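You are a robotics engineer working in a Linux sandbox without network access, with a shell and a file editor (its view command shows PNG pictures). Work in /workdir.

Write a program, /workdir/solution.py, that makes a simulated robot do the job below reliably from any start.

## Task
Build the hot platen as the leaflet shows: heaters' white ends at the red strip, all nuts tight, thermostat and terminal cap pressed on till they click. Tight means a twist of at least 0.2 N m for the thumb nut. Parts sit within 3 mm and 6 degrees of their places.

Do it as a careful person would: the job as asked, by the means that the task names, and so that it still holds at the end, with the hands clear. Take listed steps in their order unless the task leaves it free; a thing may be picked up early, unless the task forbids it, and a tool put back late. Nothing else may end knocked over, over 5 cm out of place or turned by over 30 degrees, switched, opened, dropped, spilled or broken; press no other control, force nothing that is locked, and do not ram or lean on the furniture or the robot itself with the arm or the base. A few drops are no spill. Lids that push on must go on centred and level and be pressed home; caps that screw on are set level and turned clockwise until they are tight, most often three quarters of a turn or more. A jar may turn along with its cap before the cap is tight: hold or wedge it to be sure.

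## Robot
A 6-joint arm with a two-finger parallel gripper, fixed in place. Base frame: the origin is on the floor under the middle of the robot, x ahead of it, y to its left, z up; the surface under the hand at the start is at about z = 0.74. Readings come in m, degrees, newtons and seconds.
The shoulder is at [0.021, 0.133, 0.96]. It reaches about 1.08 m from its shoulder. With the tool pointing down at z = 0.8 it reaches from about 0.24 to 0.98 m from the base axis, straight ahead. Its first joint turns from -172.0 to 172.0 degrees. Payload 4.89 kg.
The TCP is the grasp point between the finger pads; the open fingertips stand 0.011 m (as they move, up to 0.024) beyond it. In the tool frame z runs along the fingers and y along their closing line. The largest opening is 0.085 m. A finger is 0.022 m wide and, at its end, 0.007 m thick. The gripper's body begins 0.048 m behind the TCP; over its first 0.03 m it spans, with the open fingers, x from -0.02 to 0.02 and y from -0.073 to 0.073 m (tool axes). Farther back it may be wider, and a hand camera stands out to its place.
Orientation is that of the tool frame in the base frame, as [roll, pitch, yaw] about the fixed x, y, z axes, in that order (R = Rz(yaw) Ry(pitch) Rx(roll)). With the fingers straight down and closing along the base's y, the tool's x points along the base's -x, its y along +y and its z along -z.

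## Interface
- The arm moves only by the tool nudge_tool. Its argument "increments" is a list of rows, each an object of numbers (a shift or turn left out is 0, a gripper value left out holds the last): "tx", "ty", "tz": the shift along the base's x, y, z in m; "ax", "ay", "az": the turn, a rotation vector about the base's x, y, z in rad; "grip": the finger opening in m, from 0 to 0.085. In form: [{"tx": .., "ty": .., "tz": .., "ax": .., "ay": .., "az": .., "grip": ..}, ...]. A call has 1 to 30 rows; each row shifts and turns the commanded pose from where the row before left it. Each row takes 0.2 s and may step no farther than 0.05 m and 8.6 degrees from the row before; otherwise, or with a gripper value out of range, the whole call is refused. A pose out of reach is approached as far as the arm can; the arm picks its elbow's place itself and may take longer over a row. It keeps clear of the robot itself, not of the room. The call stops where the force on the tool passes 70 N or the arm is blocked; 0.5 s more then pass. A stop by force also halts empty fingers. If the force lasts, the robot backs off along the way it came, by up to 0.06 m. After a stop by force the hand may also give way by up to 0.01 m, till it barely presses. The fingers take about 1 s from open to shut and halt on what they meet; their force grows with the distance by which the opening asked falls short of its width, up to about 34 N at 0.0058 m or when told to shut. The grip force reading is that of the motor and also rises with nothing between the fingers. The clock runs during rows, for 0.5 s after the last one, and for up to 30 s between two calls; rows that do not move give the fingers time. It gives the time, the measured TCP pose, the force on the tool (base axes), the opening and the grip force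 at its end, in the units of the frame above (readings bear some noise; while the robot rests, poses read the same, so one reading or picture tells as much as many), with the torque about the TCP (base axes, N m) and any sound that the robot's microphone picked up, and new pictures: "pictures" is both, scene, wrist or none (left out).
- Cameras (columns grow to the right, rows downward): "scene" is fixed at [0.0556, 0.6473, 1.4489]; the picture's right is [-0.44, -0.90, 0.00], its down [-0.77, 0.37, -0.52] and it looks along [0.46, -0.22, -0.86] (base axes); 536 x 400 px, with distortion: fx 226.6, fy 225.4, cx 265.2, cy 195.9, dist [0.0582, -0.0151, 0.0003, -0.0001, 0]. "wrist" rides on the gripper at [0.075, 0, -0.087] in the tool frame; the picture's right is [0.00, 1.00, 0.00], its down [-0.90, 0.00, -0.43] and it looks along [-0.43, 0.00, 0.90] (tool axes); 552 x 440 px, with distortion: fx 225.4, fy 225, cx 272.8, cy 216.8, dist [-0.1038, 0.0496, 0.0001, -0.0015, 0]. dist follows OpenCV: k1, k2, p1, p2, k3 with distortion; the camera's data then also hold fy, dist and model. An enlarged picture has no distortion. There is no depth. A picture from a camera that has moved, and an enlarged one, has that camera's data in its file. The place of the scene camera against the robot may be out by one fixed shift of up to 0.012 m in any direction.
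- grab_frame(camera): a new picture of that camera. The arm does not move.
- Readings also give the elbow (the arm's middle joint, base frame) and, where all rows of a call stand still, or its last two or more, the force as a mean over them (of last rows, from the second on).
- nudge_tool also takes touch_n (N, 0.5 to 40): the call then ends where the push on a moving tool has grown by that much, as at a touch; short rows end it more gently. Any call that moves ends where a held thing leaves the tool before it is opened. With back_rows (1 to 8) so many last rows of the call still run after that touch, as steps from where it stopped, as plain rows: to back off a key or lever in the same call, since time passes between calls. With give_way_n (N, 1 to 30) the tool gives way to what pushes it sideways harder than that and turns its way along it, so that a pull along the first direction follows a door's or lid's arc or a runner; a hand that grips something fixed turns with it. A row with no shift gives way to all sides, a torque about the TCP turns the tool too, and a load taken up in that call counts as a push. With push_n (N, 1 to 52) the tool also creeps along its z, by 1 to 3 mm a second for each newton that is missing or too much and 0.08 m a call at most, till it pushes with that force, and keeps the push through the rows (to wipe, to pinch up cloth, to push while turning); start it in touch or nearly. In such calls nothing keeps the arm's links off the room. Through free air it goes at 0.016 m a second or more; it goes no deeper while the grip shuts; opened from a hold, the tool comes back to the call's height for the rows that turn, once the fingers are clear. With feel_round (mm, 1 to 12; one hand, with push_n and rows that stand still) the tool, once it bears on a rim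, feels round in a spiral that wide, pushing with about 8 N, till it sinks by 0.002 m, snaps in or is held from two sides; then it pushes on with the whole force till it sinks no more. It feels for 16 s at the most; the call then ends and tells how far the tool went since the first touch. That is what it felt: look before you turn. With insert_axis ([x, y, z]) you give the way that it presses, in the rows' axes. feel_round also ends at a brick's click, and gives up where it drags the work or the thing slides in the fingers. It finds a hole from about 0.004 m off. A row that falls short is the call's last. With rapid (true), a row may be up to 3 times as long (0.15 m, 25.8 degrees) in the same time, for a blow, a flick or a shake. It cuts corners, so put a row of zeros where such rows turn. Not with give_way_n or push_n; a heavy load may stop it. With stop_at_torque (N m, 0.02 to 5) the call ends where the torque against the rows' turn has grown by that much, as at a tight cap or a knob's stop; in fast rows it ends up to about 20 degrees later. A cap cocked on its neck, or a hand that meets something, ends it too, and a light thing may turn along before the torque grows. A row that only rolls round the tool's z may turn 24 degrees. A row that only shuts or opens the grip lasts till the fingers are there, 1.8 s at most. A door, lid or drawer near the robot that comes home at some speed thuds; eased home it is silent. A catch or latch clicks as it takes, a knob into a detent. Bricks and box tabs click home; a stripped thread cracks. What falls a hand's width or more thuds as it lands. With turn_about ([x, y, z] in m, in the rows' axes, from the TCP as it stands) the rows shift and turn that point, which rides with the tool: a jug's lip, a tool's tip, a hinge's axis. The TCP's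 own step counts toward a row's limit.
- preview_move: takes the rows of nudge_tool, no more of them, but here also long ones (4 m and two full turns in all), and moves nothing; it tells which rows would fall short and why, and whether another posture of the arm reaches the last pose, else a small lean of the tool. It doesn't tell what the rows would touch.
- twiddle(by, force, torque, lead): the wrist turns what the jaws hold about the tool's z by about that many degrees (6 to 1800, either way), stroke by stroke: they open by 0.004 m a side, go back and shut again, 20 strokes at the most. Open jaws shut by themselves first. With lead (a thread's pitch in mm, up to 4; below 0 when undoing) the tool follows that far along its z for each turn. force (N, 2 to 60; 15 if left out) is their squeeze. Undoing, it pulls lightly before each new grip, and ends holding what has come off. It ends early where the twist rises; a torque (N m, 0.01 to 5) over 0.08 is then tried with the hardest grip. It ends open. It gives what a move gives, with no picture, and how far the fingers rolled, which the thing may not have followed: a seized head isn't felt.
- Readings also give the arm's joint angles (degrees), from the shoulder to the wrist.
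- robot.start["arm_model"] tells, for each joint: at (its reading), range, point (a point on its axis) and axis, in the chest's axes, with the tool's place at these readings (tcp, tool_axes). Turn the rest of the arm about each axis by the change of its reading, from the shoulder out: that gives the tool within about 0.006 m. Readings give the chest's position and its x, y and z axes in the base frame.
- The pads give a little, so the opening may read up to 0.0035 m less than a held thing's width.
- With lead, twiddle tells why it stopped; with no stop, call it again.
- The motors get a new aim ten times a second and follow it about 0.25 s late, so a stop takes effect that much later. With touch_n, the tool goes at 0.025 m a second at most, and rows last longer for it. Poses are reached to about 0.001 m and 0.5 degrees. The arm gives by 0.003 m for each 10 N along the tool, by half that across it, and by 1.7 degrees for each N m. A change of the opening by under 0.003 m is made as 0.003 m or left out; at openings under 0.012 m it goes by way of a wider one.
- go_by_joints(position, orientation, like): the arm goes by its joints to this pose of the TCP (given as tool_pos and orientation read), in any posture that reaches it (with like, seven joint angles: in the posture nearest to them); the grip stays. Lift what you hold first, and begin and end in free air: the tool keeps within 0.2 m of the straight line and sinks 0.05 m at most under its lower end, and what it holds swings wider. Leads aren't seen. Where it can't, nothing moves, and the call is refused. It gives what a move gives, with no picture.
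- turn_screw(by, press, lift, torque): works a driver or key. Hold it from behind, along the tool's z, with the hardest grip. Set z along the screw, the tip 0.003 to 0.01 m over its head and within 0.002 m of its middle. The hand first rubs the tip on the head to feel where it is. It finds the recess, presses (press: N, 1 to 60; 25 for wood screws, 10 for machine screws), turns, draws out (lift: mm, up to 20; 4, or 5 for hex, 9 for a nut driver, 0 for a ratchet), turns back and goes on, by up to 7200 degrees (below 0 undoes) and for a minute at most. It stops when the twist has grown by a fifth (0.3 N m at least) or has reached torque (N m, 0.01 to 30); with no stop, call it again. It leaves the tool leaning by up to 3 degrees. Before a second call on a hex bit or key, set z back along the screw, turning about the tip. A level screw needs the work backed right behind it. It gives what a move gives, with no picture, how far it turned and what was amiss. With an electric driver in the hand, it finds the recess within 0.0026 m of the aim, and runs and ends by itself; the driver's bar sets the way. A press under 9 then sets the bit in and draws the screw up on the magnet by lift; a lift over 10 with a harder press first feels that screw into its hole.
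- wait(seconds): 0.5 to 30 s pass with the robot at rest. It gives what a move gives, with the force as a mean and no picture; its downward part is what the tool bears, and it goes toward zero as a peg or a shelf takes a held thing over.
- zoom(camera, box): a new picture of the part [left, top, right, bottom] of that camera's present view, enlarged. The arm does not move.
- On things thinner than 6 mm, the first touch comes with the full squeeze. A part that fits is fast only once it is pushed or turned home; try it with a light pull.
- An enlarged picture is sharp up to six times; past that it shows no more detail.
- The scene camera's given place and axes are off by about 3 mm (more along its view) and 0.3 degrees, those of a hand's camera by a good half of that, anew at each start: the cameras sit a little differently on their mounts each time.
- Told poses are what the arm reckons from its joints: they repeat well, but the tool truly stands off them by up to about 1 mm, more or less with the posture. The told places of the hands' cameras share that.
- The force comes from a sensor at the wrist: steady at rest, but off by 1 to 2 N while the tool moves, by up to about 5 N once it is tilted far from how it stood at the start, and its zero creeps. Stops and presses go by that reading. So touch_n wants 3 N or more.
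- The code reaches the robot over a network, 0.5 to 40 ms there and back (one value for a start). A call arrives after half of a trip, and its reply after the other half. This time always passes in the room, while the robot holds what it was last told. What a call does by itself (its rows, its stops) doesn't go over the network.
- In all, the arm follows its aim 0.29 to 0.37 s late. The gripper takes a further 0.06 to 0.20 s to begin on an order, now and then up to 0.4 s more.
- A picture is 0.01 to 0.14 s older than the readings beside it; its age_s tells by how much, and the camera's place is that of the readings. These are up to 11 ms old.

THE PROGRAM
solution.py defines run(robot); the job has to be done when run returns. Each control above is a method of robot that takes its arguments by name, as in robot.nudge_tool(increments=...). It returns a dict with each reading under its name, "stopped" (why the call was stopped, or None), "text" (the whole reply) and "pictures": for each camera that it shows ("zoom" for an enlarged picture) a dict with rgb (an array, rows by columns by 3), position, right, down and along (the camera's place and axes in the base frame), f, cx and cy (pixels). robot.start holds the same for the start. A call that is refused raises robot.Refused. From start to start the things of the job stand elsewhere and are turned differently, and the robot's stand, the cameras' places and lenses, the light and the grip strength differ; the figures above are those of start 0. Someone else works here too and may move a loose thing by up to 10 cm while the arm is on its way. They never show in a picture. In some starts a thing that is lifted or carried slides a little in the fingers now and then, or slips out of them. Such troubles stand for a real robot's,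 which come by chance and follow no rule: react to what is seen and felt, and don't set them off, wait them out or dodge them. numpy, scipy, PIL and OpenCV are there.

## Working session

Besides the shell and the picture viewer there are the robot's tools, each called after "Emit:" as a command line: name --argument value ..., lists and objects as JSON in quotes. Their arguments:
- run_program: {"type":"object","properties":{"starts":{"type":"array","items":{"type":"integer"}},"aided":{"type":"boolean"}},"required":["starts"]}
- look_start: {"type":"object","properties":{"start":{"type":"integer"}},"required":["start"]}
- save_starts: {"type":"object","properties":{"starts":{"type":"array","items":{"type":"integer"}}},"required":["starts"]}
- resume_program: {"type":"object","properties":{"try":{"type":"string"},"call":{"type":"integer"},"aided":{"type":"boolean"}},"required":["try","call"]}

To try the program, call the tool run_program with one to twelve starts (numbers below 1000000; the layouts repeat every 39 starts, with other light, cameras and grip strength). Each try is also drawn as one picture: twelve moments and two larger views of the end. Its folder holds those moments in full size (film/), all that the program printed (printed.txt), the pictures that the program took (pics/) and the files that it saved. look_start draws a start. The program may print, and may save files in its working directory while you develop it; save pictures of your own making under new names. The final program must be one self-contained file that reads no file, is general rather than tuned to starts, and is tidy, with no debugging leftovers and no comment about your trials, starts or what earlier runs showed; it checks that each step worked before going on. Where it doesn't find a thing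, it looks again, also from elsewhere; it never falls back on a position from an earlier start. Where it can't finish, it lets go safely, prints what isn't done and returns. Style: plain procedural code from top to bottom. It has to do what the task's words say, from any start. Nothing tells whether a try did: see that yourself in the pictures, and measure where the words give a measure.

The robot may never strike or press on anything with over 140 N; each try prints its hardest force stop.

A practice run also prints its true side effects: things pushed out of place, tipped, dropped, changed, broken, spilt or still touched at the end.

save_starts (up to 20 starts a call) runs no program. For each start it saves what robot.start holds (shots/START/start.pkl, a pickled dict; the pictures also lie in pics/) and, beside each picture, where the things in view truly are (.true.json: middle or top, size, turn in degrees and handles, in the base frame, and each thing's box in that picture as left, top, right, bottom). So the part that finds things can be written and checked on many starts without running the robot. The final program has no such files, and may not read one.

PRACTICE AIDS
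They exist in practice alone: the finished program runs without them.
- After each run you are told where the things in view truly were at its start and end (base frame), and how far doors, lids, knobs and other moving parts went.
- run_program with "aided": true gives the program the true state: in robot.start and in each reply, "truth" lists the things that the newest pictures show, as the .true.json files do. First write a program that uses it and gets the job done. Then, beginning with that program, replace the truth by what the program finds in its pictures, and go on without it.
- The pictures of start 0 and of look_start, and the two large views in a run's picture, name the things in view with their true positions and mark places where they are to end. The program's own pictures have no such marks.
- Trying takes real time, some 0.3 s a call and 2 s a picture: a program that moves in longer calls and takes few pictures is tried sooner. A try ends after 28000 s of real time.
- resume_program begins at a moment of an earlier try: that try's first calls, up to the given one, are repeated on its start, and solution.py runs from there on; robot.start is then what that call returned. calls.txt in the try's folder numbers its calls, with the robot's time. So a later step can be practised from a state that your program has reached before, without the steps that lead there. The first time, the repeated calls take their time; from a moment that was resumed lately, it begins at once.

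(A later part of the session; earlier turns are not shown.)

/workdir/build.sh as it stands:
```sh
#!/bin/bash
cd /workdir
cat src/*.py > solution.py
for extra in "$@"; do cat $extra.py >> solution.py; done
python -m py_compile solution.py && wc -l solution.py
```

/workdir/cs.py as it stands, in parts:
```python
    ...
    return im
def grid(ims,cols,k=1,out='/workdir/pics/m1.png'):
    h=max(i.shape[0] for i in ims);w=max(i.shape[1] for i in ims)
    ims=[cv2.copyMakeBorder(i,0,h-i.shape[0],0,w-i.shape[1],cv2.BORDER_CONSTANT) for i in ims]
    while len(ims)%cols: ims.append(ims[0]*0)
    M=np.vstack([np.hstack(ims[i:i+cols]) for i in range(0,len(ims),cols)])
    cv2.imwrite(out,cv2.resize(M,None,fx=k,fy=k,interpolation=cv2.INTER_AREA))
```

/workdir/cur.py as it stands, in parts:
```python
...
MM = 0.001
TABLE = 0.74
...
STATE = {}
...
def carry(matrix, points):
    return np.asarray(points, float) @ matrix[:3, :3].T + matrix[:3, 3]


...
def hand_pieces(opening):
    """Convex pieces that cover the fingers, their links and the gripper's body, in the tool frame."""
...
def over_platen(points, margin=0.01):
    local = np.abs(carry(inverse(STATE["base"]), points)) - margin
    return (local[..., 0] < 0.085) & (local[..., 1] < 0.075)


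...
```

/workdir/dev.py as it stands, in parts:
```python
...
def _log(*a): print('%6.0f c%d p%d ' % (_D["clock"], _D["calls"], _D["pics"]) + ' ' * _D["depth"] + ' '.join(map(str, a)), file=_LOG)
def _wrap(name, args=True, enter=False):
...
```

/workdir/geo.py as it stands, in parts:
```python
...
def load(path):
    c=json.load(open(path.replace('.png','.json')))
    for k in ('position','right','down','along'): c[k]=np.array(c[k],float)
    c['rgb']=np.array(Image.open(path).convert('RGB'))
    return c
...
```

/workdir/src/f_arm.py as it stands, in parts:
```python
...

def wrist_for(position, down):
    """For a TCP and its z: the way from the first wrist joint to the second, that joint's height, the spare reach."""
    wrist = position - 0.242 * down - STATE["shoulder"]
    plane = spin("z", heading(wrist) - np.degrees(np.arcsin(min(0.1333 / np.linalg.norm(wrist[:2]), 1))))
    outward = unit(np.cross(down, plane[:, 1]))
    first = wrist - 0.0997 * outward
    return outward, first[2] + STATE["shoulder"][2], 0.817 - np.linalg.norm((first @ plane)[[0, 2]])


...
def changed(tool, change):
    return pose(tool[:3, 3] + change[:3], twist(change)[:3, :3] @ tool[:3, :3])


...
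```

```bash
cd /workdir && cat > inside.py <<'E'
"""inside.py PREFIX start:x,y ... : rectified views of the platen: last with bare heaters, first bar, last before the cover"""
import sys,glob,json,cv2,numpy as np
N=230; rows=[]
for a in sys.argv[2:]:
    s,xy=a.split(':'); b=np.array([*map(float,xy.split(',')),.74]); c=np.sqrt(.5); R=np.array([[c,c,0],[-c,c,0],[0,0,1]])
    fs=sorted(glob.glob('/workdir/runs/%s_start%s/pics/*zoom*.png'%(sys.argv[1],s)),key=lambda f:int(f.split('/')[-1].split('_')[0]))
    info=[]
    for n,f in enumerate(fs,1):
        d=json.load(open(f[:-3]+'json')); im=cv2.imread(f)
        def at(P):
            L=(np.array(P,float)*1e-3@R.T+b-d['position'])@np.array([d['right'],d['down'],d['along']]).T
            return cv2.remap(im,np.float32(L[...,:2]/np.maximum(L[...,2:],.01)*d['f']+[d['cx'],d['cy']]),None,cv2.INTER_LINEAR)
        def grid(xs,ys,z): return np.stack(np.meshgrid(xs,ys,[z]),-1)[:,:,0]
        top=at(grid(np.linspace(-100,100,N),np.linspace(100,-100,N),30))
        lit=lambda v:(v.max(-1)>90).mean()
        def share(v,fn): v=v.astype(float)+5; return fn(v[...,2],v[...,1],v[...,0]).mean()
        ends=at(grid(np.linspace(-55,55,40),np.linspace(40,72,10),26))
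        slab=at(grid(np.linspace(-60,60,40),[-54,-50,50,54],45)); mid=at(grid(np.linspace(-10,10,10),np.linspace(-30,30,20),40))
        info.append(dict(n=n,top=top,ends=lit(ends),mid=lit(mid),all=lit(top),cop=share(slab,lambda r,g,b:(r>1.25*g)&(g>1.15*b)),blk=share(slab,lambda r,g,b:(g>1.2*b)&(g>.97*r)),
            teal=share(at(grid(np.linspace(-10,10,10),np.linspace(-10,10,10),96)),lambda r,g,b:(g>1.25*r)&(b>1.2*r)&(b>.85*g)),red=share(mid,lambda r,g,b:r>1.8*g),f=d['f']/np.linalg.norm(b-d['position'])))
    blk=next(i['n'] for i in info if i['blk']>.6); cover=next(i['n'] for i in info if i['teal']>.8 and i['n']>blk+20)
    th=next(i['n'] for i in info if i['red']>.08 and i['n']>44)
    bar=next(i['n'] for i in info if i['cop']>.25 and i['n']>th+3)
    A=max((i for i in info if th-6<=i['n']<bar),key=lambda i:i['ends']+.3*i['all']+.002*i['n'])
    B=max((i for i in info if bar<i['n']<blk and i['blk']<.1),key=lambda i:i['cop']+.5*i['all'])
    C=[i for i in info if blk<i['n']<cover and i['mid']>.5 and i['red']>.05][-1]
    out=[]
    for i in (A,B,C):
        t=i['top'].copy(); cv2.putText(t,'%s:%d'%(s,i['n']),(3,14),0,.5,(0,255,255),2); out.append(t)
    rows.append(np.hstack(out))
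while len(rows)%2: rows.append(rows[0]*0)
cv2.imwrite('/workdir/pics/m1.png',np.vstack([np.hstack(rows[i:i+2]) for i in range(0,len(rows),2)]))
E
python inside.py 049 20:.495,.523 21:.636,.524 22:.636,.523 23:.637,.523 24:.601,.417 25:.53,.487 26:.565,.522 27:.53,.558 28:.459,.489 29:.565,.383 30:.531,.488 31:.495,.524
```

```text
(no output)
```

View /workdir/pics/m1.png

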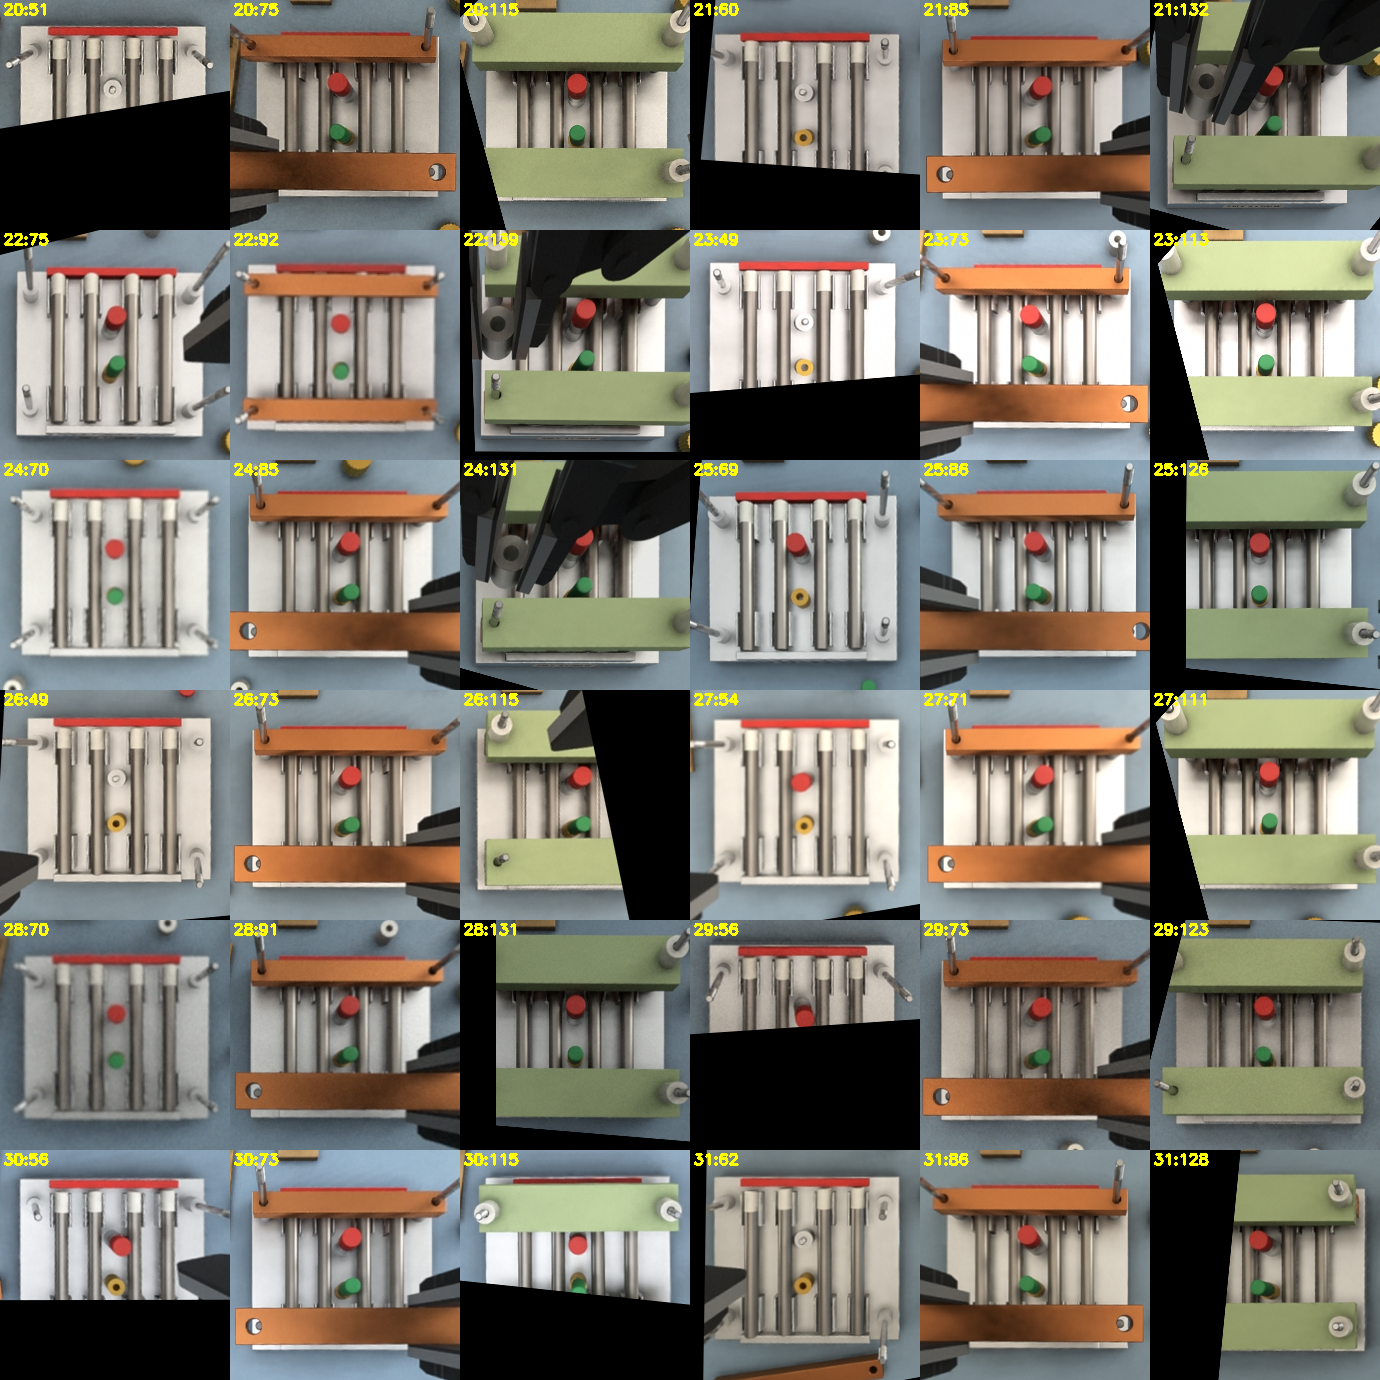

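```bash
cd /workdir && cat >> dev.py <<'E'
_call = call
def call(name, **k):
    if name == "nudge_tool" and len(k) == 1 and "base" in STATE:
        t, worst, g = STATE["aim"], 1, None
        pts = np.vstack([STATE["load"], *hand_pieces(STATE["opening"])])
        for r in k["increments"]:
            d = np.array([r.get(a, 0) for a in ("tx", "ty", "tz", "ax", "ay", "az")]); t = changed(t, d); q = carry(t, pts); q = q[over_platen(q)]
            if (np.hypot(*d[:2]) > 0.008 or np.linalg.norm(d[3:]) > 0.08) and len(q): worst = min(worst, q[:, 2].min() - TABLE)
        if worst < 0.085: _log("   LOW SWEEP %.0f" % (worst / MM))
    return _call(name, **k)
_wrap("recheck")
E
./build.sh dev; cat sm.py
```

```text
1945 solution.py
"""anomaly-only summary of runs: sm.py RUNPREFIX [width]"""
import sys,glob,re,numpy as np
W=int(sys.argv[2]) if len(sys.argv)>2 else 260
for d in sorted(glob.glob('/workdir/runs/%s*'%sys.argv[1]),key=lambda d:int(d.split('start')[-1])):
    try: L=open(d+'/log.txt').read().splitlines()
    except OSError: print(d,'no log'); continue
    print('==',d.split('/')[-1],L[-1].strip(),'|',open(d+'/printed.txt').read().strip().splitlines()[-1][:150])
    ev=[];kind='base';p0=0;t0=0;nones=0
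    for l in L:
        m=re.match(r'\s*(\d+) c(\d+) p(\d+) +(.*)',l)
        if not m: continue
        t,c,p,s=int(m[1]),int(m[2]),int(m[3]),re.sub(' +',' ',m[4]); w=s.split()
        nums=lambda x:[float(v) for v in re.findall(r'-?\d+\.?\d*',x)]
        if s.startswith('> survey') and t>5: ev.append('SURVEY@p%d'%p)
        if s.startswith('> inspect'): kind=w[2]
        if s.startswith('inspect -> None'): ev.append('n%d'%p)
        if s.startswith('> add_part'): p0=p;t0=t
        if s.startswith('calibrate [') and float(w[-3])<.65: ev.append('calib %s'%w[-3])
        if s.startswith('plan_grasp'):
            v=s.split('(')[1].split(',')[0]
            if float(v)>14: ev.append('c'+v)
        if s.startswith('crowded'): ev.append('cr'+w[1])
        if s.startswith('FORCED'): ev.append('[DROP %s]'%w[3])
        if s.startswith('> add_part'):
            q=nums(s.split('[')[1].split(']')[0]); tl=np.degrees(np.arccos(np.cos(np.radians(q[3]))*np.cos(np.radians(q[4]))))
            if tl>8 or q[2]>762: ev.append('<tilt%d z%d>'%(tl,q[2]-740))
        if s.startswith('take -> None'): ev.append('TAKEFAIL@p%d'%p)
        if s.startswith('refit') and 'best' in s and (float(w[-3])<.5 or 'NOT' in s): ev.append('refit%s %s@p%d'%('NO'*('NOT' in s),w[-3],p))
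        if s.startswith('measure_held'):
            dd=nums(s.split(' d[')[1].split(']')[0])
            if max(map(abs,dd[:3]))>2.5 or max(map(abs,dd[3:5]))>3 or float(w[-3])<.4: ev.append('slid%s s%s@p%d'%(str([round(x) for x in dd]).replace(' ',''),w[-3],p))
        if s.startswith(('track_base [','recover_base [')):
            dd=nums(s.split('[')[1].split(']')[0])
            if max(map(abs,dd))>3.5 or float(w[-3])<.52: ev.append('%s%s s%s@p%d'%(w[0][:5],str([round(dd[i]) for i in (0,1,5)]).replace(' ',''),w[-3],p))
        if s.startswith('vs truth'):
            dd=nums(s.split('[')[1].split(']')[0])
            if max(map(abs,dd))>2.6: ev.append('err%s@p%d'%(str([round(x) for x in dd]).replace(' ',''),p))
        if s.startswith('line_up') and s.rstrip().endswith('None)'): pass
        if s.startswith('lower -> False'): ev.append('LOWERFAIL@p%d'%p)
        if s.startswith('finish -> False'): ev.append('FINISHFAIL@p%d'%p)
        if s.startswith('tighten -> False'): ev.append('TIGHTFAIL')
        for k in ('set_down','shove','press_on_top','lay_flat','pick_out'):
            if s.startswith(k): ev.append(k)
        if s.startswith('. '):
            if 'feel_round' in s: ev.append('feel')
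            if re.search("'touch_n': (12|7|8)",s) and 'stopped' in s: ev.append('touch%s@c%d'%(re.search(r"'touch_n': (\d+)",s)[1],c))
            for k in ('thud','crack','left the','blocked','passed','short'):
                if k in s: ev.append('%s@c%d'%(k.upper(),c))
        if s.startswith('add_part'):
            ok='True' in s
            if ev and (not ok or set(ev)!={'feel'}): print(('  %4ds p%d %s %s: '%(t0,p0,kind,'ok' if ok else 'NO')+' '.join(ev))[:W])
            ev=[]
    if ev: print(('  end: '+kind+' '+' '.join(ev))[:W])
```

Emit:
run_program --starts '[23,24,59,60,61,62,63,64,66,67,101,102]' --aided true

```text
start 23: the program ran to its end; ended at 1701 s after 710 calls; force stops 0; side effects: none; picture: runs/054_start23/film.png
truly, at the start (base frame, m): cartridge heater middle [0.476, 0.784, 0.746], turned 127.0 degrees; cartridge heater middle [0.573, 0.763, 0.758], turned -53.0 degrees; cartridge heater middle [0.594, 0.735, 0.758], turned -53.0 degrees; cartridge heater middle [0.615, 0.706, 0.758], turned -53.0 degrees; heat sensor middle [0.508, 0.572, 0.754], turned -122.0 degrees; copper clamp bar middle [0.4, 0.645, 0.745], turned -51.0 degrees; insulating block middle [0.427, 0.803, 0.746], turned 45.0 degrees; copper clamp bar middle [0.575, 0.368, 0.745], turned -29.0 degrees; insulating block middle [0.421, 0.922, 0.746], turned 39.0 degrees; platen cover middle [0.991, 0.391, 0.767], turned 76.0 degrees; white spacer middle [0.455, 0.495, 0.747], turned -90.0 degrees; white spacer middle [0.761, 0.545, 0.747], turned 129.0 degrees; white spacer middle [0.775, 0.584, 0.747], turned 129.0 degrees; safety thermostat middle [0.727, 0.689, 0.749], turned 63.0 degrees; terminal cap middle [0.785, 0.296, 0.749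], turned 13.0 degrees; thumb nut middle [0.663, 0.387, 0.747], turned -41.0 degrees
truly, at the end (base frame, m): platen cover middle [0.637, 0.522, 0.809], turned -45.0 degrees; terminal cap middle [0.676, 0.561, 0.822], turned 28.0 degrees; thumb nut middle [0.651, 0.435, 0.816], turned 124.0 degrees; thumb nut middle [0.621, 0.611, 0.816], turned -171.0 degrees; thumb nut middle [0.724, 0.509, 0.816], turned 169.0 degrees; thumb nut middle [0.548, 0.537, 0.816], turned 101.0 degrees; heater plate middle [0.636, 0.523, 0.78], turned -45.0 degrees; sensor stand middle [0.703, 0.647, 0.75], turned -45.0 degrees; leaflet middle [0.831, 0.758, 0.873], turned -45.0 degrees; heater stand middle [0.583, 0.749, 0.749], turned -53.0 degrees
The platen is built.

start 24: the program ran to its end; ended at 870 s after 602 calls; force stops 0; side effects: platen spacer2 on the floor; picture: runs/054_start24/film.png
truly, at the start (base frame, m): cartridge heater middle [0.487, 0.666, 0.758], turned -45.0 degrees; cartridge heater middle [0.513, 0.641, 0.758], turned -45.0 degrees; cartridge heater middle [0.538, 0.616, 0.758], turned -45.0 degrees; cartridge heater middle [0.564, 0.59, 0.758], turned -45.0 degrees; copper clamp bar middle [0.354, 0.459, 0.745], turned 161.0 degrees; insulating block middle [0.392, 0.697, 0.746], turned 45.0 degrees; copper clamp bar middle [0.426, 0.555, 0.745], turned -58.0 degrees; insulating block middle [0.313, 0.757, 0.746], turned -167.0 degrees; platen cover middle [1.009, 0.2, 0.767], turned -152.0 degrees; white spacer middle [0.658, 0.164, 0.747], turned -32.0 degrees; white spacer middle [0.46, 0.408, 0.747], turned 23.0 degrees; white spacer middle [0.701, 0.082, 0.747], turned 67.0 degrees; terminal cap middle [0.819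, 0.32, 0.749], turned -175.0 degrees; thumb nut middle [0.643, 0.218, 0.747], turned -68.0 degrees; thumb nut middle [0.7, 0.26, 0.747], turned 45.0 degrees; thumb nut middle [0.746, 0.293, 0.747], turned 107.0 degrees
truly, at the end (base frame, m): cartridge heater middle [0.613, 0.405, 0.762], turned -45.0 degrees; cartridge heater middle [0.567, 0.452, 0.762], turned -45.0 degrees; cartridge heater middle [0.588, 0.43, 0.762], turned -45.0 degrees; cartridge heater middle [0.634, 0.384, 0.762], turned -45.0 degrees; heat sensor middle [0.586, 0.403, 0.771], turned 30.0 degrees; copper clamp bar middle [0.638, 0.454, 0.774], turned 135.0 degrees; insulating block middle [0.638, 0.454, 0.785], turned -45.0 degrees; copper clamp bar middle [0.564, 0.381, 0.774], turned -45.0 degrees; insulating block middle [0.565, 0.381, 0.785], turned 135.0 degrees; platen cover middle [1.009, 0.2, 0.767], turned -152.0 degrees; white spacer middle [0.689, 0.404, 0.798], turned -32.0 degrees; white spacer middle [0.587, 0.506, 0.798], turned 67.0 degrees; white spacer middle [0.615, 0.33, 0.798], turned 75.0 degrees; safety thermostat middle [0.615, 0.432, 0.775], turned -12.0 degrees; terminal cap middle [0.819, 0.32, 0.749], turned -175.0 degrees; thumb nut middle [0.643, 0.218, 0.747], turned -68.0 degrees
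Not done: spacer (1), cover (1), nut (4), cap (1)

start 59: the program ran to its end; ended at 1800 s after 765 calls; force stops 0; side effects: none; picture: runs/054_start59/film.png
truly, at the start (base frame, m): cartridge heater middle [0.405, 0.876, 0.746], turned 64.0 degrees; cartridge heater middle [0.281, 0.737, 0.752], turned -42.0 degrees; cartridge heater middle [0.399, 0.676, 0.758], turned -52.0 degrees; cartridge heater middle [0.421, 0.648, 0.758], turned -52.0 degrees; heat sensor middle [0.629, 0.342, 0.754], turned -30.0 degrees; copper clamp bar middle [0.292, 0.54, 0.745], turned 129.0 degrees; insulating block middle [0.29, 0.83, 0.746], turned 45.0 degrees; copper clamp bar middle [0.287, 0.631, 0.745], turned -52.0 degrees; insulating block middle [0.192, 0.901, 0.746], turned -179.0 degrees; platen cover middle [0.837, 0.346, 0.767], turned 95.0 degrees; white spacer middle [0.609, 0.312, 0.747], turned 78.0 degrees; white spacer middle [0.626, 0.388, 0.747], turned -143.0 degrees; terminal cap middle [0.587, 0.234, 0.749], turned -41.0 degrees; thumb nut middle [0.484, 0.375, 0.747], turned -170.0 degrees; thumb nut middle [0.664, 0.409, 0.747], turned 105.0 degrees; thumb nut middle [0.524, 0.271, 0.747], turned 96.0 degrees
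truly, at the end (base frame, m): platen cover middle [0.494, 0.522, 0.808], turned -45.0 degrees; terminal cap middle [0.533, 0.561, 0.822], turned -11.0 degrees; thumb nut middle [0.509, 0.435, 0.815], turned 78.0 degrees; thumb nut middle [0.582, 0.509, 0.815], turned 82.0 degrees; thumb nut middle [0.407, 0.537, 0.815], turned -39.0 degrees; thumb nut middle [0.48, 0.61, 0.815], turned 149.0 degrees; heater plate middle [0.495, 0.523, 0.78], turned -45.0 degrees; sensor stand middle [0.562, 0.647, 0.75], turned -45.0 degrees; heater stand middle [0.388, 0.69, 0.749], turned -52.0 degrees; leaflet middle [0.714, 0.785, 0.873], turned -48.0 degrees
The platen is built.

start 60: the program ran to its end; ended at 1808 s after 753 calls; force stops 0; side effects: none; picture: runs/054_start60/film.png
truly, at the start (base frame, m): cartridge heater middle [0.451, 0.765, 0.746], turned 142.0 degrees; cartridge heater middle [0.556, 0.751, 0.758], turned -51.0 degrees; cartridge heater middle [0.579, 0.723, 0.758], turned -51.0 degrees; cartridge heater middle [0.601, 0.695, 0.758], turned -51.0 degrees; heat sensor middle [0.423, 0.464, 0.754], turned -34.0 degrees; copper clamp bar middle [0.339, 0.618, 0.745], turned 108.0 degrees; insulating block middle [0.427, 0.803, 0.746], turned 45.0 degrees; copper clamp bar middle [0.473, 0.584, 0.745], turned -130.0 degrees; insulating block middle [0.272, 0.801, 0.746], turned 16.0 degrees; platen cover middle [1.039, 0.358, 0.767], turned -79.0 degrees; terminal cap middle [0.717, 0.263, 0.749], turned -170.0 degrees; thumb nut middle [0.71, 0.39, 0.747], turned -87.0 degrees; thumb nut middle [0.728, 0.317, 0.747], turned -138.0 degrees
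truly, at the end (base frame, m): platen cover middle [0.635, 0.523, 0.808], turned -46.0 degrees; terminal cap middle [0.674, 0.562, 0.822], turned -157.0 degrees; thumb nut middle [0.622, 0.611, 0.815], turned -42.0 degrees; thumb nut middle [0.723, 0.509, 0.816], turned -112.0 degrees; thumb nut middle [0.548, 0.538, 0.815], turned -31.0 degrees; thumb nut middle [0.649, 0.436, 0.816], turned -37.0 degrees; heater plate middle [0.636, 0.523, 0.78], turned -45.0 degrees; sensor stand middle [0.703, 0.647, 0.75], turned -45.0 degrees; heater stand middle [0.567, 0.737, 0.749], turned -51.0 degrees; leaflet middle [0.91, 0.735, 0.873], turned -42.0 degrees
The platen is built.

start 61: the program ran to its end; ended at 1663 s after 683 calls; force stops 0; side effects: none; picture: runs/054_start61/film.png
truly, at the start (base frame, m): cartridge heater middle [0.483, 0.742, 0.758], turned -55.0 degrees; cartridge heater middle [0.533, 0.728, 0.758], turned -62.0 degrees; cartridge heater middle [0.55, 0.696, 0.758], turned -62.0 degrees; cartridge heater middle [0.567, 0.664, 0.758], turned -62.0 degrees; heat sensor middle [0.771, 0.479, 0.754], turned -142.0 degrees; copper clamp bar middle [0.334, 0.608, 0.745], turned 110.0 degrees; insulating block middle [0.39, 0.763, 0.746], turned 51.0 degrees; copper clamp bar middle [0.508, 0.477, 0.745], turned 145.0 degrees; insulating block middle [0.34, 0.893, 0.746], turned 82.0 degrees; platen cover middle [1.021, 0.367, 0.767], turned -106.0 degrees; white spacer middle [0.704, 0.746, 0.747], turned 91.0 degrees; white spacer middle [0.877, 0.255, 0.747], turned -43.0 degrees; white spacer middle [0.567, 0.356, 0.747], turned -135.0 degrees; terminal cap middle [0.839, 0.417, 0.749], turned -5.0 degrees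; thumb nut middle [0.634, 0.338, 0.747], turned -49.0 degrees; thumb nut middle [0.702, 0.263, 0.747], turned 24.0 degrees
truly, at the end (base frame, m): platen cover middle [0.634, 0.523, 0.808], turned -45.0 degrees; terminal cap middle [0.673, 0.562, 0.822], turned 10.0 degrees; thumb nut middle [0.649, 0.435, 0.815], turned -128.0 degrees; thumb nut middle [0.547, 0.537, 0.815], turned 32.0 degrees; thumb nut middle [0.722, 0.508, 0.815], turned -4.0 degrees; thumb nut middle [0.621, 0.61, 0.815], turned -43.0 degrees; heater plate middle [0.635, 0.523, 0.78], turned -45.0 degrees; sensor stand middle [0.704, 0.647, 0.75], turned -45.0 degrees; heater stand middle [0.542, 0.712, 0.749], turned -62.0 degrees; leaflet middle [0.823, 0.83, 0.873], turned -44.0 degrees
The platen is built.

start 62: the program ran to its end; ended at 1644 s after 669 calls; force stops 0; side effects: none; picture: runs/054_start62/film.png
truly, at the start (base frame, m): cartridge heater middle [0.476, 0.784, 0.746], turned 127.0 degrees; cartridge heater middle [0.573, 0.763, 0.758], turned -53.0 degrees; cartridge heater middle [0.594, 0.734, 0.758], turned -53.0 degrees; cartridge heater middle [0.616, 0.705, 0.758], turned -53.0 degrees; heat sensor middle [0.508, 0.571, 0.754], turned -122.0 degrees; copper clamp bar middle [0.401, 0.644, 0.745], turned -51.0 degrees; insulating block middle [0.428, 0.803, 0.746], turned 45.0 degrees; copper clamp bar middle [0.575, 0.368, 0.745], turned -29.0 degrees; insulating block middle [0.422, 0.921, 0.746], turned 39.0 degrees; platen cover middle [0.991, 0.391, 0.767], turned 76.0 degrees; white spacer middle [0.455, 0.495, 0.747], turned -90.0 degrees; white spacer middle [0.761, 0.545, 0.747], turned 129.0 degrees; white spacer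 middle [0.775, 0.583, 0.747], turned 129.0 degrees; terminal cap middle [0.785, 0.295, 0.749], turned 13.0 degrees; thumb nut middle [0.663, 0.387, 0.747], turned -41.0 degrees; thumb nut middle [0.728, 0.373, 0.747], turned -39.0 degrees
truly, at the end (base frame, m): platen cover middle [0.635, 0.523, 0.808], turned -45.0 degrees; terminal cap middle [0.674, 0.562, 0.822], turned 28.0 degrees; thumb nut middle [0.723, 0.509, 0.815], turned -1.0 degrees; thumb nut middle [0.622, 0.611, 0.815], turned 0.0 degrees; thumb nut middle [0.548, 0.537, 0.815], turned -7.0 degrees; thumb nut middle [0.649, 0.435, 0.815], turned -158.0 degrees; heater plate middle [0.635, 0.523, 0.78], turned -45.0 degrees; sensor stand middle [0.704, 0.647, 0.75], turned -45.0 degrees; leaflet middle [0.832, 0.758, 0.873], turned -45.0 degrees; heater stand middle [0.584, 0.749, 0.749], turned -53.0 degrees
The platen is built.

start 63: the program ran to its end; ended at 1618 s after 674 calls; force stops 0; side effects: none; picture: runs/054_start63/film.png
truly, at the start (base frame, m): cartridge heater middle [0.487, 0.666, 0.758], turned -45.0 degrees; cartridge heater middle [0.513, 0.641, 0.758], turned -45.0 degrees; cartridge heater middle [0.538, 0.616, 0.758], turned -45.0 degrees; cartridge heater middle [0.564, 0.59, 0.758], turned -45.0 degrees; heat sensor middle [0.64, 0.288, 0.754], turned 0.0 degrees; copper clamp bar middle [0.354, 0.459, 0.745], turned 161.0 degrees; insulating block middle [0.392, 0.697, 0.746], turned 45.0 degrees; copper clamp bar middle [0.426, 0.555, 0.745], turned -58.0 degrees; insulating block middle [0.313, 0.757, 0.746], turned -167.0 degrees; platen cover middle [1.009, 0.2, 0.767], turned -152.0 degrees; white spacer middle [0.46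, 0.408, 0.747], turned 23.0 degrees; white spacer middle [0.823, 0.188, 0.747], turned 121.0 degrees; safety thermostat middle [0.751, 0.49, 0.749], turned -12.0 degrees; terminal cap middle [0.819, 0.32, 0.749], turned -175.0 degrees; thumb nut middle [0.643, 0.218, 0.747], turned -68.0 degrees; thumb nut middle [0.7, 0.26, 0.747], turned 45.0 degrees
truly, at the end (base frame, m): platen cover middle [0.601, 0.417, 0.808], turned -45.0 degrees; terminal cap middle [0.639, 0.457, 0.822], turned -160.0 degrees; thumb nut middle [0.513, 0.431, 0.815], turned -72.0 degrees; thumb nut middle [0.689, 0.403, 0.815], turned 22.0 degrees; thumb nut middle [0.586, 0.505, 0.815], turned -71.0 degrees; thumb nut middle [0.615, 0.33, 0.815], turned 30.0 degrees; heater plate middle [0.601, 0.417, 0.78], turned -45.0 degrees; sensor stand middle [0.668, 0.541, 0.75], turned -45.0 degrees; heater stand middle [0.525, 0.628, 0.749], turned -45.0 degrees; leaflet middle [0.915, 0.619, 0.873], turned -46.0 degrees
The platen is built.

start 64: the program ran to its end; ended at 1660 s after 667 calls; force stops 0; side effects: none; picture: runs/054_start64/film.png
truly, at the start (base frame, m): cartridge heater middle [0.313, 0.754, 0.75], turned 106.0 degrees; cartridge heater middle [0.401, 0.719, 0.758], turned -42.0 degrees; cartridge heater middle [0.428, 0.695, 0.758], turned -42.0 degrees; cartridge heater middle [0.503, 0.726, 0.755], turned -41.0 degrees; heat sensor middle [0.502, 0.376, 0.754], turned -44.0 degrees; copper clamp bar middle [0.326, 0.504, 0.745], turned 82.0 degrees; insulating block middle [0.146, 0.798, 0.746], turned -136.0 degrees; copper clamp bar middle [0.37, 0.605, 0.745], turned -49.0 degrees; insulating block middle [0.391, 0.927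, 0.746], turned 118.0 degrees; platen cover middle [0.786, 0.224, 0.767], turned 129.0 degrees; white spacer middle [0.662, 0.456, 0.747], turned -41.0 degrees; white spacer middle [0.568, 0.312, 0.747], turned 94.0 degrees; white spacer middle [0.813, 0.473, 0.747], turned -4.0 degrees; white spacer middle [0.763, 0.42, 0.747], turned 31.0 degrees; safety thermostat middle [0.738, 0.503, 0.749], turned 46.0 degrees; terminal cap middle [0.654, 0.173, 0.749], turned -84.0 degrees
truly, at the end (base frame, m): platen cover middle [0.53, 0.487, 0.808], turned -46.0 degrees; terminal cap middle [0.569, 0.526, 0.822], turned -54.0 degrees; thumb nut middle [0.442, 0.503, 0.815], turned -56.0 degrees; thumb nut middle [0.543, 0.4, 0.815], turned 66.0 degrees; thumb nut middle [0.617, 0.473, 0.815], turned 11.0 degrees; thumb nut middle [0.516, 0.576, 0.815], turned 81.0 degrees; heater plate middle [0.53, 0.488, 0.78], turned -45.0 degrees; sensor stand middle [0.597, 0.612, 0.75], turned -45.0 degrees; leaflet middle [0.777, 0.732, 0.873], turned -49.0 degrees; heater stand middle [0.414, 0.708, 0.749], turned -42.0 degrees
The platen is built.

start 66: the program ran to its end; ended at 1624 s after 677 calls; force stops 0; side effects: none; picture: runs/054_start66/film.png
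truly, at the start (base frame, m): cartridge heater middle [0.401, 0.779, 0.758], turned -41.0 degrees; cartridge heater middle [0.346, 0.843, 0.746], turned 133.0 degrees; cartridge heater middle [0.456, 0.733, 0.758], turned -41.0 degrees; cartridge heater middle [0.483, 0.709, 0.758], turned -41.0 degrees; heat sensor middle [0.639, 0.609, 0.754], turned 10.0 degrees; copper clamp bar middle [0.279, 0.649, 0.745], turned 167.0 degrees; insulating block middle [0.464, 0.875, 0.746], turned -47.0 degrees; copper clamp bar middle [0.352, 0.695, 0.745], turned -47.0 degrees; insulating block middle [0.244, 0.944, 0.746], turned -53.0 degrees; platen cover middle [0.825, 0.351, 0.767], turned -48.0 degrees; white spacer middle [0.59, 0.271, 0.747], turned -98.0 degrees; white spacer middle [0.714, 0.462, 0.747], turned 144.0 degrees; white spacer middle [0.435, 0.411, 0.747], turned 130.0 degrees; white spacer middle [0.695, 0.671, 0.747], turned -111.0 degrees; terminal cap middle [0.663, 0.334, 0.749], turned -130.0 degrees; thumb nut middle [0.419, 0.467, 0.747], turned 77.0 degrees
truly, at the end (base frame, m): platen cover middle [0.53, 0.559, 0.809], turned -44.0 degrees; terminal cap middle [0.568, 0.598, 0.822], turned -119.0 degrees; thumb nut middle [0.442, 0.572, 0.816], turned -111.0 degrees; thumb nut middle [0.545, 0.471, 0.816], turned 111.0 degrees; thumb nut middle [0.515, 0.646, 0.816], turned -170.0 degrees; thumb nut middle [0.618, 0.545, 0.816], turned 150.0 degrees; heater plate middle [0.53, 0.559, 0.78], turned -45.0 degrees; sensor stand middle [0.597, 0.683, 0.75], turned -45.0 degrees; heater stand middle [0.442, 0.744, 0.749], turned -41.0 degrees; leaflet middle [0.846, 0.73, 0.873], turned -39.0 degrees
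The platen is built.

start 67: the program ran to its end; ended at 1639 s after 651 calls; force stops 0; side effects: none; picture: runs/054_start67/film.png
truly, at the start (base frame, m): cartridge heater middle [0.287, 0.758, 0.758], turned -116.0 degrees; cartridge heater middle [0.358, 0.684, 0.758], turned -56.0 degrees; cartridge heater middle [0.378, 0.654, 0.758], turned -56.0 degrees; cartridge heater middle [0.398, 0.624, 0.758], turned -56.0 degrees; heat sensor middle [0.58, 0.595, 0.754], turned 111.0 degrees; copper clamp bar middle [0.145, 0.649, 0.745], turned 48.0 degrees; insulating block middle [0.274, 0.774, 0.746], turned 34.0 degrees; copper clamp bar middle [0.233, 0.542, 0.745], turned -68.0 degrees; insulating block middle [0.114, 0.813, 0.746], turned 4.0 degrees; platen cover middle [0.797, 0.241, 0.767], turned 154.0 degrees; white spacer middle [0.568, 0.53, 0.747], turned 37.0 degrees; white spacer middle [0.514, 0.681, 0.747], turned 179.0 degrees; white spacer middle [0.534, 0.395, 0.747], turned 174.0 degrees; white spacer middle [0.42, 0.339, 0.747], turned -24.0 degrees; safety thermostat middle [0.664, 0.547, 0.749], turned -115.0 degrees; terminal cap middle [0.541, 0.33, 0.749], turned 82.0 degrees
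truly, at the end (base frame, m): platen cover middle [0.459, 0.488, 0.808], turned -45.0 degrees; terminal cap middle [0.498, 0.527, 0.822], turned 96.0 degrees; thumb nut middle [0.445, 0.576, 0.815], turned 69.0 degrees; thumb nut middle [0.546, 0.474, 0.815], turned 167.0 degrees; thumb nut middle [0.371, 0.502, 0.815], turned -36.0 degrees; thumb nut middle [0.473, 0.4, 0.815], turned 98.0 degrees; heater plate middle [0.459, 0.488, 0.78], turned -45.0 degrees; sensor stand middle [0.527, 0.612, 0.75], turned -45.0 degrees; heater stand middle [0.368, 0.669, 0.749], turned -56.0 degrees; leaflet middle [0.659, 0.739, 0.873], turned -44.0 degrees
The platen is built.

start 101: the program ran to its end; ended at 1660 s after 649 calls; force stops 0; side effects: none; picture: runs/054_start101/film.png
truly, at the start (base frame, m): cartridge heater middle [0.476, 0.784, 0.746], turned 127.0 degrees; cartridge heater middle [0.573, 0.763, 0.758], turned -53.0 degrees; cartridge heater middle [0.594, 0.734, 0.758], turned -53.0 degrees; cartridge heater middle [0.616, 0.705, 0.758], turned -53.0 degrees; heat sensor middle [0.508, 0.571, 0.754], turned -122.0 degrees; copper clamp bar middle [0.401, 0.644, 0.745], turned -51.0 degrees; insulating block middle [0.428, 0.803, 0.746], turned 45.0 degrees; copper clamp bar middle [0.575, 0.368, 0.745], turned -29.0 degrees; insulating block middle [0.422, 0.921, 0.746], turned 39.0 degrees; platen cover middle [0.991, 0.391, 0.767], turned 76.0 degrees; white spacer middle [0.455, 0.495, 0.747], turned -90.0 degrees; white spacer middle [0.697, 0.256, 0.747], turned -86.0 degrees; white spacer middle [0.761, 0.545, 0.747], turned 129.0 degrees; white spacer middle [0.775, 0.583, 0.747], turned 129.0 degrees;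 safety thermostat middle [0.727, 0.689, 0.749], turned 63.0 degrees; terminal cap middle [0.785, 0.295, 0.749], turned 13.0 degrees
truly, at the end (base frame, m): platen cover middle [0.636, 0.522, 0.808], turned -45.0 degrees; terminal cap middle [0.675, 0.56, 0.822], turned 27.0 degrees; thumb nut middle [0.723, 0.508, 0.815], turned 1.0 degrees; thumb nut middle [0.548, 0.537, 0.815], turned -46.0 degrees; thumb nut middle [0.622, 0.61, 0.815], turned 55.0 degrees; thumb nut middle [0.65, 0.435, 0.815], turned -162.0 degrees; heater plate middle [0.636, 0.522, 0.78], turned -45.0 degrees; sensor stand middle [0.704, 0.647, 0.75], turned -45.0 degrees; leaflet middle [0.832, 0.758, 0.873], turned -45.0 degrees; heater stand middle [0.584, 0.749, 0.749], turned -53.0 degrees
The platen is built.

start 102: the program ran to its end; ended at 1559 s after 650 calls; force stops 0; side effects: none; picture: runs/054_start102/film.png
truly, at the start (base frame, m): cartridge heater middle [0.487, 0.666, 0.758], turned -45.0 degrees; cartridge heater middle [0.513, 0.641, 0.758], turned -45.0 degrees; cartridge heater middle [0.538, 0.615, 0.758], turned -45.0 degrees; cartridge heater middle [0.564, 0.59, 0.758], turned -45.0 degrees; heat sensor middle [0.64, 0.288, 0.754], turned 0.0 degrees; copper clamp bar middle [0.354, 0.459, 0.745], turned 161.0 degrees; insulating block middle [0.392, 0.697, 0.746], turned 45.0 degrees; copper clamp bar middle [0.426, 0.555, 0.745], turned -58.0 degrees; insulating block middle [0.314, 0.757, 0.746], turned -167.0 degrees; platen cover middle [1.009, 0.199, 0.767], turned -152.0 degrees; white spacer middle [0.658, 0.164, 0.747], turned -32.0 degrees; white spacer middle [0.46, 0.408, 0.747], turned 23.0 degrees; white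 spacer middle [0.701, 0.082, 0.747], turned 67.0 degrees; white spacer middle [0.823, 0.188, 0.747], turned 121.0 degrees; safety thermostat middle [0.751, 0.489, 0.749], turned -12.0 degrees; terminal cap middle [0.819, 0.319, 0.749], turned -175.0 degrees
truly, at the end (base frame, m): platen cover middle [0.602, 0.417, 0.808], turned -45.0 degrees; terminal cap middle [0.641, 0.456, 0.822], turned -163.0 degrees; thumb nut middle [0.615, 0.33, 0.815], turned -135.0 degrees; thumb nut middle [0.514, 0.432, 0.815], turned 37.0 degrees; thumb nut middle [0.587, 0.505, 0.815], turned -73.0 degrees; thumb nut middle [0.689, 0.403, 0.815], turned 88.0 degrees; heater plate middle [0.601, 0.417, 0.78], turned -45.0 degrees; sensor stand middle [0.668, 0.541, 0.75], turned -45.0 degrees; heater stand middle [0.526, 0.628, 0.749], turned -45.0 degrees; leaflet middle [0.915, 0.619, 0.873], turned -46.0 degrees
The platen is built.
```

```bash
cd /workdir && python sm.py 054 230; grep -c "LOW SWEEP" runs/054*/log.txt | tr '\n' ' '; grep -B3 -A1 "LOW SWEEP" runs/054*/log.txt | cut -c1-190 | head -40
```

```text
== 054_start23 1701 c710 p203 END 20 | The platen is built.
   111s p29 heater ok: cr4
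   159s p36 heater NO: cinf set_down
   722s p137 cover NO: set_down
   766s p144 cover ok: c16.3
  1215s p171 nut NO: refitNO 0.26@p172 TAKEFAIL@p172
  1236s p175 nut ok: c17.7 c17.9 feel
== 054_start24 870 c602 p217 END 13 | Not done: spacer (1), cover (1), nut (4), cap (1)
   405s p82 block NO: LEFT THE@c269
   558s p112 spacer NO: LEFT THE@c371 THUD@c372
  end: spacer n139 n143 n144 n145 n146 n147 n148 n149 SURVEY@p149 n170 n173 n174 n176 n177 SURVEY@p177 n211 n212 n213 n216 n217
== 054_start59 1800 c765 p221 END 20 | The platen is built.
    74s p22 heater NO: LEFT THE@c52
   144s p36 heater NO: LEFT THE@c99
   214s p52 heater NO: LEFT THE@c147
   246s p57 heater NO: c18.1 LEFT THE@c168 set_down
   289s p64 heater NO: c21.5 set_down
   509s p105 bar ok: slid[0,0,-3,0,-3,0] s0.69@p107
   880s p170 nut NO: LEFT THE@c566
== 054_start60 1808 c753 p210 END 20 | The platen is built.
   195s p43 heater NO: cinf set_down
  1212s p170 nut NO: feel FINISHFAIL@p184
  1514s p187 nut ok: <tilt0 z66>
== 054_start61 1663 c683 p201 END 20 | The platen is built.
   113s p27 heater NO: LEFT THE@c78
   185s p44 heater NO: touch7@c124 TAKEFAIL@p46
   209s p49 heater NO: cinf set_down
== 054_start62 1644 c669 p192 END 20 | The platen is built.
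   111s p29 heater ok: cr4
   407s p78 block NO: refitNO 0.00@p79 TAKEFAIL@p79
   653s p132 cover NO: set_down
   697s p139 cover ok: c16.4
   956s p156 nut ok: refit 0.47@p157
== 054_start63 1618 c674 p196 END 20 | The platen is built.
   462s p89 block NO: refitNO 0.00@p90 TAKEFAIL@p90
   686s p136 cover NO: LEFT THE@c455
== 054_start64 1660 c667 p184 END 20 | The platen is built.
   162s p36 heater ok: <tilt8 z14>
   605s p108 spacer NO: refitNO 0.00@p109 TAKEFAIL@p109
== 054_start66 1624 c677 p187 END 20 | The platen is built.
   404s p78 block NO: refitNO 0.40@p79 TAKEFAIL@p79
   427s p83 block ok: slid[0,1,0,4,0,0] s0.95@p85 feel
== 054_start67 1638 c651 p177 END 20 | The platen is built.
== 054_start101 1660 c649 p182 END 20 | The platen is built.
   657s p122 cover NO: err[1,-3,0]@p122 set_down
   702s p129 cover ok: c16.4
   967s p146 nut ok: refit 0.45@p147 feel
== 054_start102 1559 c650 p182 END 20 | The platen is built.
   316s p64 bar NO: LEFT THE@c214
runs/054_start101/log.txt:0 runs/054_start102/log.txt:0 runs/054_start23/log.txt:0 runs/054_start24/log.txt:0 runs/054_start59/log.txt:0 runs/054_start60/log.txt:0 runs/054_start61/log.txt:0 runs/054_start62/log.txt:0 runs/054_start63/log.txt:0 runs/054_start64/log.txt:0 runs/054_start66/log.txt:0 runs/054_start67/log.txt:0 
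```

```bash
cd /workdir && grep -E " p11[2-5] " runs/054_start24/log.txt | cut -c1-230; echo; grep -E " p1(7[4-9]|8[0-9]|90) " runs/054_start60/log.txt | grep -v -E "drift|best" | cut -c1-220; head -30 slips2.py
```

```text
   558 c363 p112  identify ([701.3 81.6 740.8 0. -0.1 -0. ],1)
   558 c363 p112  identify ([701.4 81.6 740.9 0. -0.1 -0. ],1)
   558 c363 p112 inspect  -> ([701.3 81.6 740. 0. 0. -0. ],({},{})) 
   558 c363 p112     vs truth [ 0.3 -0.4  0. ] tilt 0 0.0
   558 c363 p112 > add_part spacer [701.3 81.6 740. 0. 0. -0. ] ({},{})
   558 c363 p112  plan_grasp  -> (1.23,[701.3 81.6 767.4 180. 0. 180. ],1,[ 688.8 403. 818.6 180.  0. -165.2]) 
   567 c367 p113   refit d[ 0.1 -0.1 0.1 0. -0. -0.1] best 0.99 of 3
   567 c367 p113       vs truth [ 0.5 -0.5  0.1] tilt 0 0.0
   572 c370 p113  take  -> [ -0.3 -0. 26.9 180. -0.1 180. ] 
   574 c371 p113     . nudge_tool {} [  20.2 -243.6   46.3] F [0.2, -0.9, 0.2] [0.04, 0.36, 0.4] 0.0   stopped in row 9: the held thing left the tool; the commanded pose is now t
   574 c371 p113  skirt_platen  -> stopped in row 9: the held thing left the tool; the commanded pose is  
   575 c372 p113    . nudge_tool {} [  20.3 -243.8   46.2] F [0.2, -0.8, 0.3] [0.32, -0.85, 0.28] 0.0221 thud, thud, thud, thud  
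   577 c373 p113 add_part  -> False 
   581 c375 p114 recover_base  -> True 
   581 c375 p114 recover_base [ 0.3 0.4 -0. -0. -0. -0. ] best 0.83 of 1
   581 c375 p114 > inspect spacer [607 262 740]
   584 c377 p115  sightings ({}) spacer -> (([658 165 752],0),([609 311 778],0)) 

  1232 c597 p174  line_up  -> ([ 0.3 0.2 29.9 180. -0.2 180. ],[648. 435.6 836.7 180. 0.2 134.3]) 
  1232 c597 p174  start [ 0. 0.1 15. 179.9 0.3 134.4]
  1234 c598 p174     . nudge_tool {'touch_n': 4} [ 0.1  0.1 12.2] F [-0.2, -0.4, 0.4]  0.0253   stopped in row 6: the force on the tool changed by as much as was asked; th
  1235 c599 p174     . nudge_tool {'touch_n': 5} [ 0.1  0.1 12.2] F [-0.3, -0.3, 0.4]  0.0253   stopped in row 3: the force on the tool changed by as much as was asked; th
  1236 c600 p174     . nudge_tool {'push_n': 5} [ 0.1  0.1 12.1] F [-1.2, -0.7, 4.5] [-1.1, -0.7, 3.3] 0.0253   
  1240 c602 p174     . nudge_tool {'push_n': 8, 'feel_round': 1.5} [0.9 0.1 6.5] F [0.1, -0.5, 1.8] [-1.33, -0.76, 6.15] 0.0253   stopped in row 3: it sank and bears again, or is held from two sides; the c
  1240 c602 p174  lower  -> True 
  1243 c606 p176   offset_in_seat nut (72,-52,68,0) 0.003 -> [ 0.3 1. 7. -0.7 0.4 -0. ] 
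  1243 c606 p176       vs truth [-1.3  0.4  0.3] tilt 0 0.8
  1319 c615 p176      . twiddle {'by': 1800, 'force': 20, 'torque': 0.3, 'lead': 1.0} [ 1.1 -0.1  3.3] F [-0.2, -0.9, -0.2] [-0.13, -0.88, -0.26] 0.0381  980.0 
  1383 c616 p176      . twiddle {'by': 1800, 'force': 20, 'torque': 0.3, 'lead': 1.0} [ 1.1 -0.3  0.7] F [0.0, -1.2, -0.4] [-0.19, -1.34, -0.39] 0.0381  900.0 
  1408 c617 p176      . twiddle {'by': 1800, 'force': 20, 'torque': 0.3, 'lead': 1.0} [ 1.7 -0.3  0.4] F [-0.6, -0.5, 0.5] [-0.53, -0.55, 0.48] 0.0376  103.0 the twist at the wrist rose to the torque asked for
  1410 c618 p176   tighten  -> True 
  1410 c620 p178   offset_in_seat nut (72,-52,68,0) 0 -> [ 0. 0.5 2.3 -0.3 0. 0. ] 
  1410 c620 p178       vs truth [-1.9 -0.1  0.6] tilt 0 0.3
  1430 c626 p178      . twiddle {'by': 1800, 'force': 20, 'torque': 0.3, 'lead': 1.0} [-0.4  0.4  2.1] F [0.3, -0.7, 0.6] [0.28, -0.82, 0.58] 0.0376  0.0 the twist at the wrist rose to the torque asked for
  1432 c627 p178   tighten  -> True 
  1432 c629 p180   offset_in_seat nut (72,-52,68,0) 0 -> [-0. 0.7 2.3 -0.5 0.1 -0. ] 
  1432 c629 p180       vs truth [-0.7  0.1  0.6] tilt 0 0.5
  1455 c637 p180      . twiddle {'by': 1800, 'force': 20, 'torque': 0.3, 'lead': 1.0} [0.6 0.  1.2] F [0.1, -0.8, -0.4] [0.03, -0.73, -0.35] 0.0376  0.0 the twist at the wrist rose to the torque asked for
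  1456 c638 p180   tighten  -> True 
  1456 c640 p182   offset_in_seat nut (72,-52,68,0) 0 -> [ 0. 0.6 2.3 -0.4 0.1 0. ] 
  1456 c640 p182       vs truth [-0.8  0.1  0.6] tilt 0 0.4
  1475 c645 p182      . twiddle {'by': 1800, 'force': 20, 'torque': 0.3, 'lead': 1.0} [-0.1  0.2  1.2] F [0.2, -1.5, -0.1] [0.0, -1.31, 0.04] 0.0376  0.0 the twist at the wrist rose to the torque asked for
  1477 c646 p182   tighten  -> True 
  1477 c648 p184   offset_in_seat nut (72,-52,68,0) 0 -> [ 0. 0.6 2.3 -0.4 0.1 0. ] 
  1477 c648 p184       vs truth [-1.7 -0.   0.6] tilt 0 0.4
  1498 c655 p184      . twiddle {'by': 1800, 'force': 20, 'torque': 0.3, 'lead': 1.0} [-0.1  0.3  1.4] F [-0.3, -0.3, 0.1] [-0.3, -0.47, 0.13] 0.0376  0.0 the twist at the wrist rose to the torque asked for
  1500 c656 p184   tighten  -> True 
  1500 c656 p184  finish  -> False 
  1500 c656 p184 add_part  -> False 
  1502 c658 p185 recover_base  -> True 
  1502 c658 p185 > inspect nut [648 436 807]
  1505 c660 p186  sightings ({}) nut -> (([649 436 824],0),([769 486 752],0),([597 484 814],0)) 
  1514 c664 p187  identify ([649. 436.2 816.2 -0. 0. -0. ],0.554)
  1514 c664 p187  identify ([649. 436.3 806.5 -0.1 -0.1 0. ],0.97)
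  1514 c664 p187 inspect  -> ([649. 436.3 806.5 -0.1 -0.1 0. ],({},{})) 
  1514 c664 p187     vs truth [-1.   0.3 -2. ] tilt 0 0.1
  1514 c664 p187 > add_part nut [649. 436.3 806.5 -0.1 -0.1 0. ] ({},{})
  1514 c666 p189   offset_in_seat nut (72,-52,68,0) 0.003 -> [ 0.5 1. 0.6 -0.8 0.4 -0. ] 
  1514 c666 p189       vs truth [-0.9 -0.1 -1.1] tilt 0 0.9
  1534 c671 p189      . twiddle {'by': 1800, 'force': 20, 'torque': 0.3, 'lead': 1.0} [0.8 0.  0.3] F [-0.2, -1.1, 0.9] [-0.19, -1.3, 0.92] 0.0376  0.0 the twist at the wrist rose to the torque asked for
  1536 c672 p189   tighten  -> True 
import glob,re,numpy as np
for f in sorted(glob.glob('/workdir/runs/0[124]*/log.txt')):
    L=open(f).read().splitlines()
    if any('FORCED' in l for l in L): continue
    goal=np.zeros(3);kind=None;pend=None
    for l in L:
        nums=lambda x:np.array([float(v) for v in re.findall(r'-?\d+\.?\d*',x)])
        if '> add_part' in l and '[' in l:
            kind=l.split('add_part ')[1].split()[0]; P=nums(l.split('[')[1].split(']')[0])
            if pend is not None and kind in ('nut','spacer','cap','sensor','thermostat','heater'):
                tl=np.degrees(np.arccos(np.cos(np.radians(P[3]))*np.cos(np.radians(P[4]))))
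                print('%s:%s h%d d%d t%d z%d'%(f.split('/')[-2].replace('_start','/')[1:],kind[:3],pend[2]-770,np.linalg.norm(P[:2]-pend[:2]),tl,P[2]-740),end=' | ')
            pend=None
        if 'line_up  ->' in l and 'None' not in l: goal=nums(l.split('[')[2].split(']')[0])[:3]
        if 'left the' in l and '. nudge' in l: pend=goal+nums(l.split('[')[1].split(']')[0])
```

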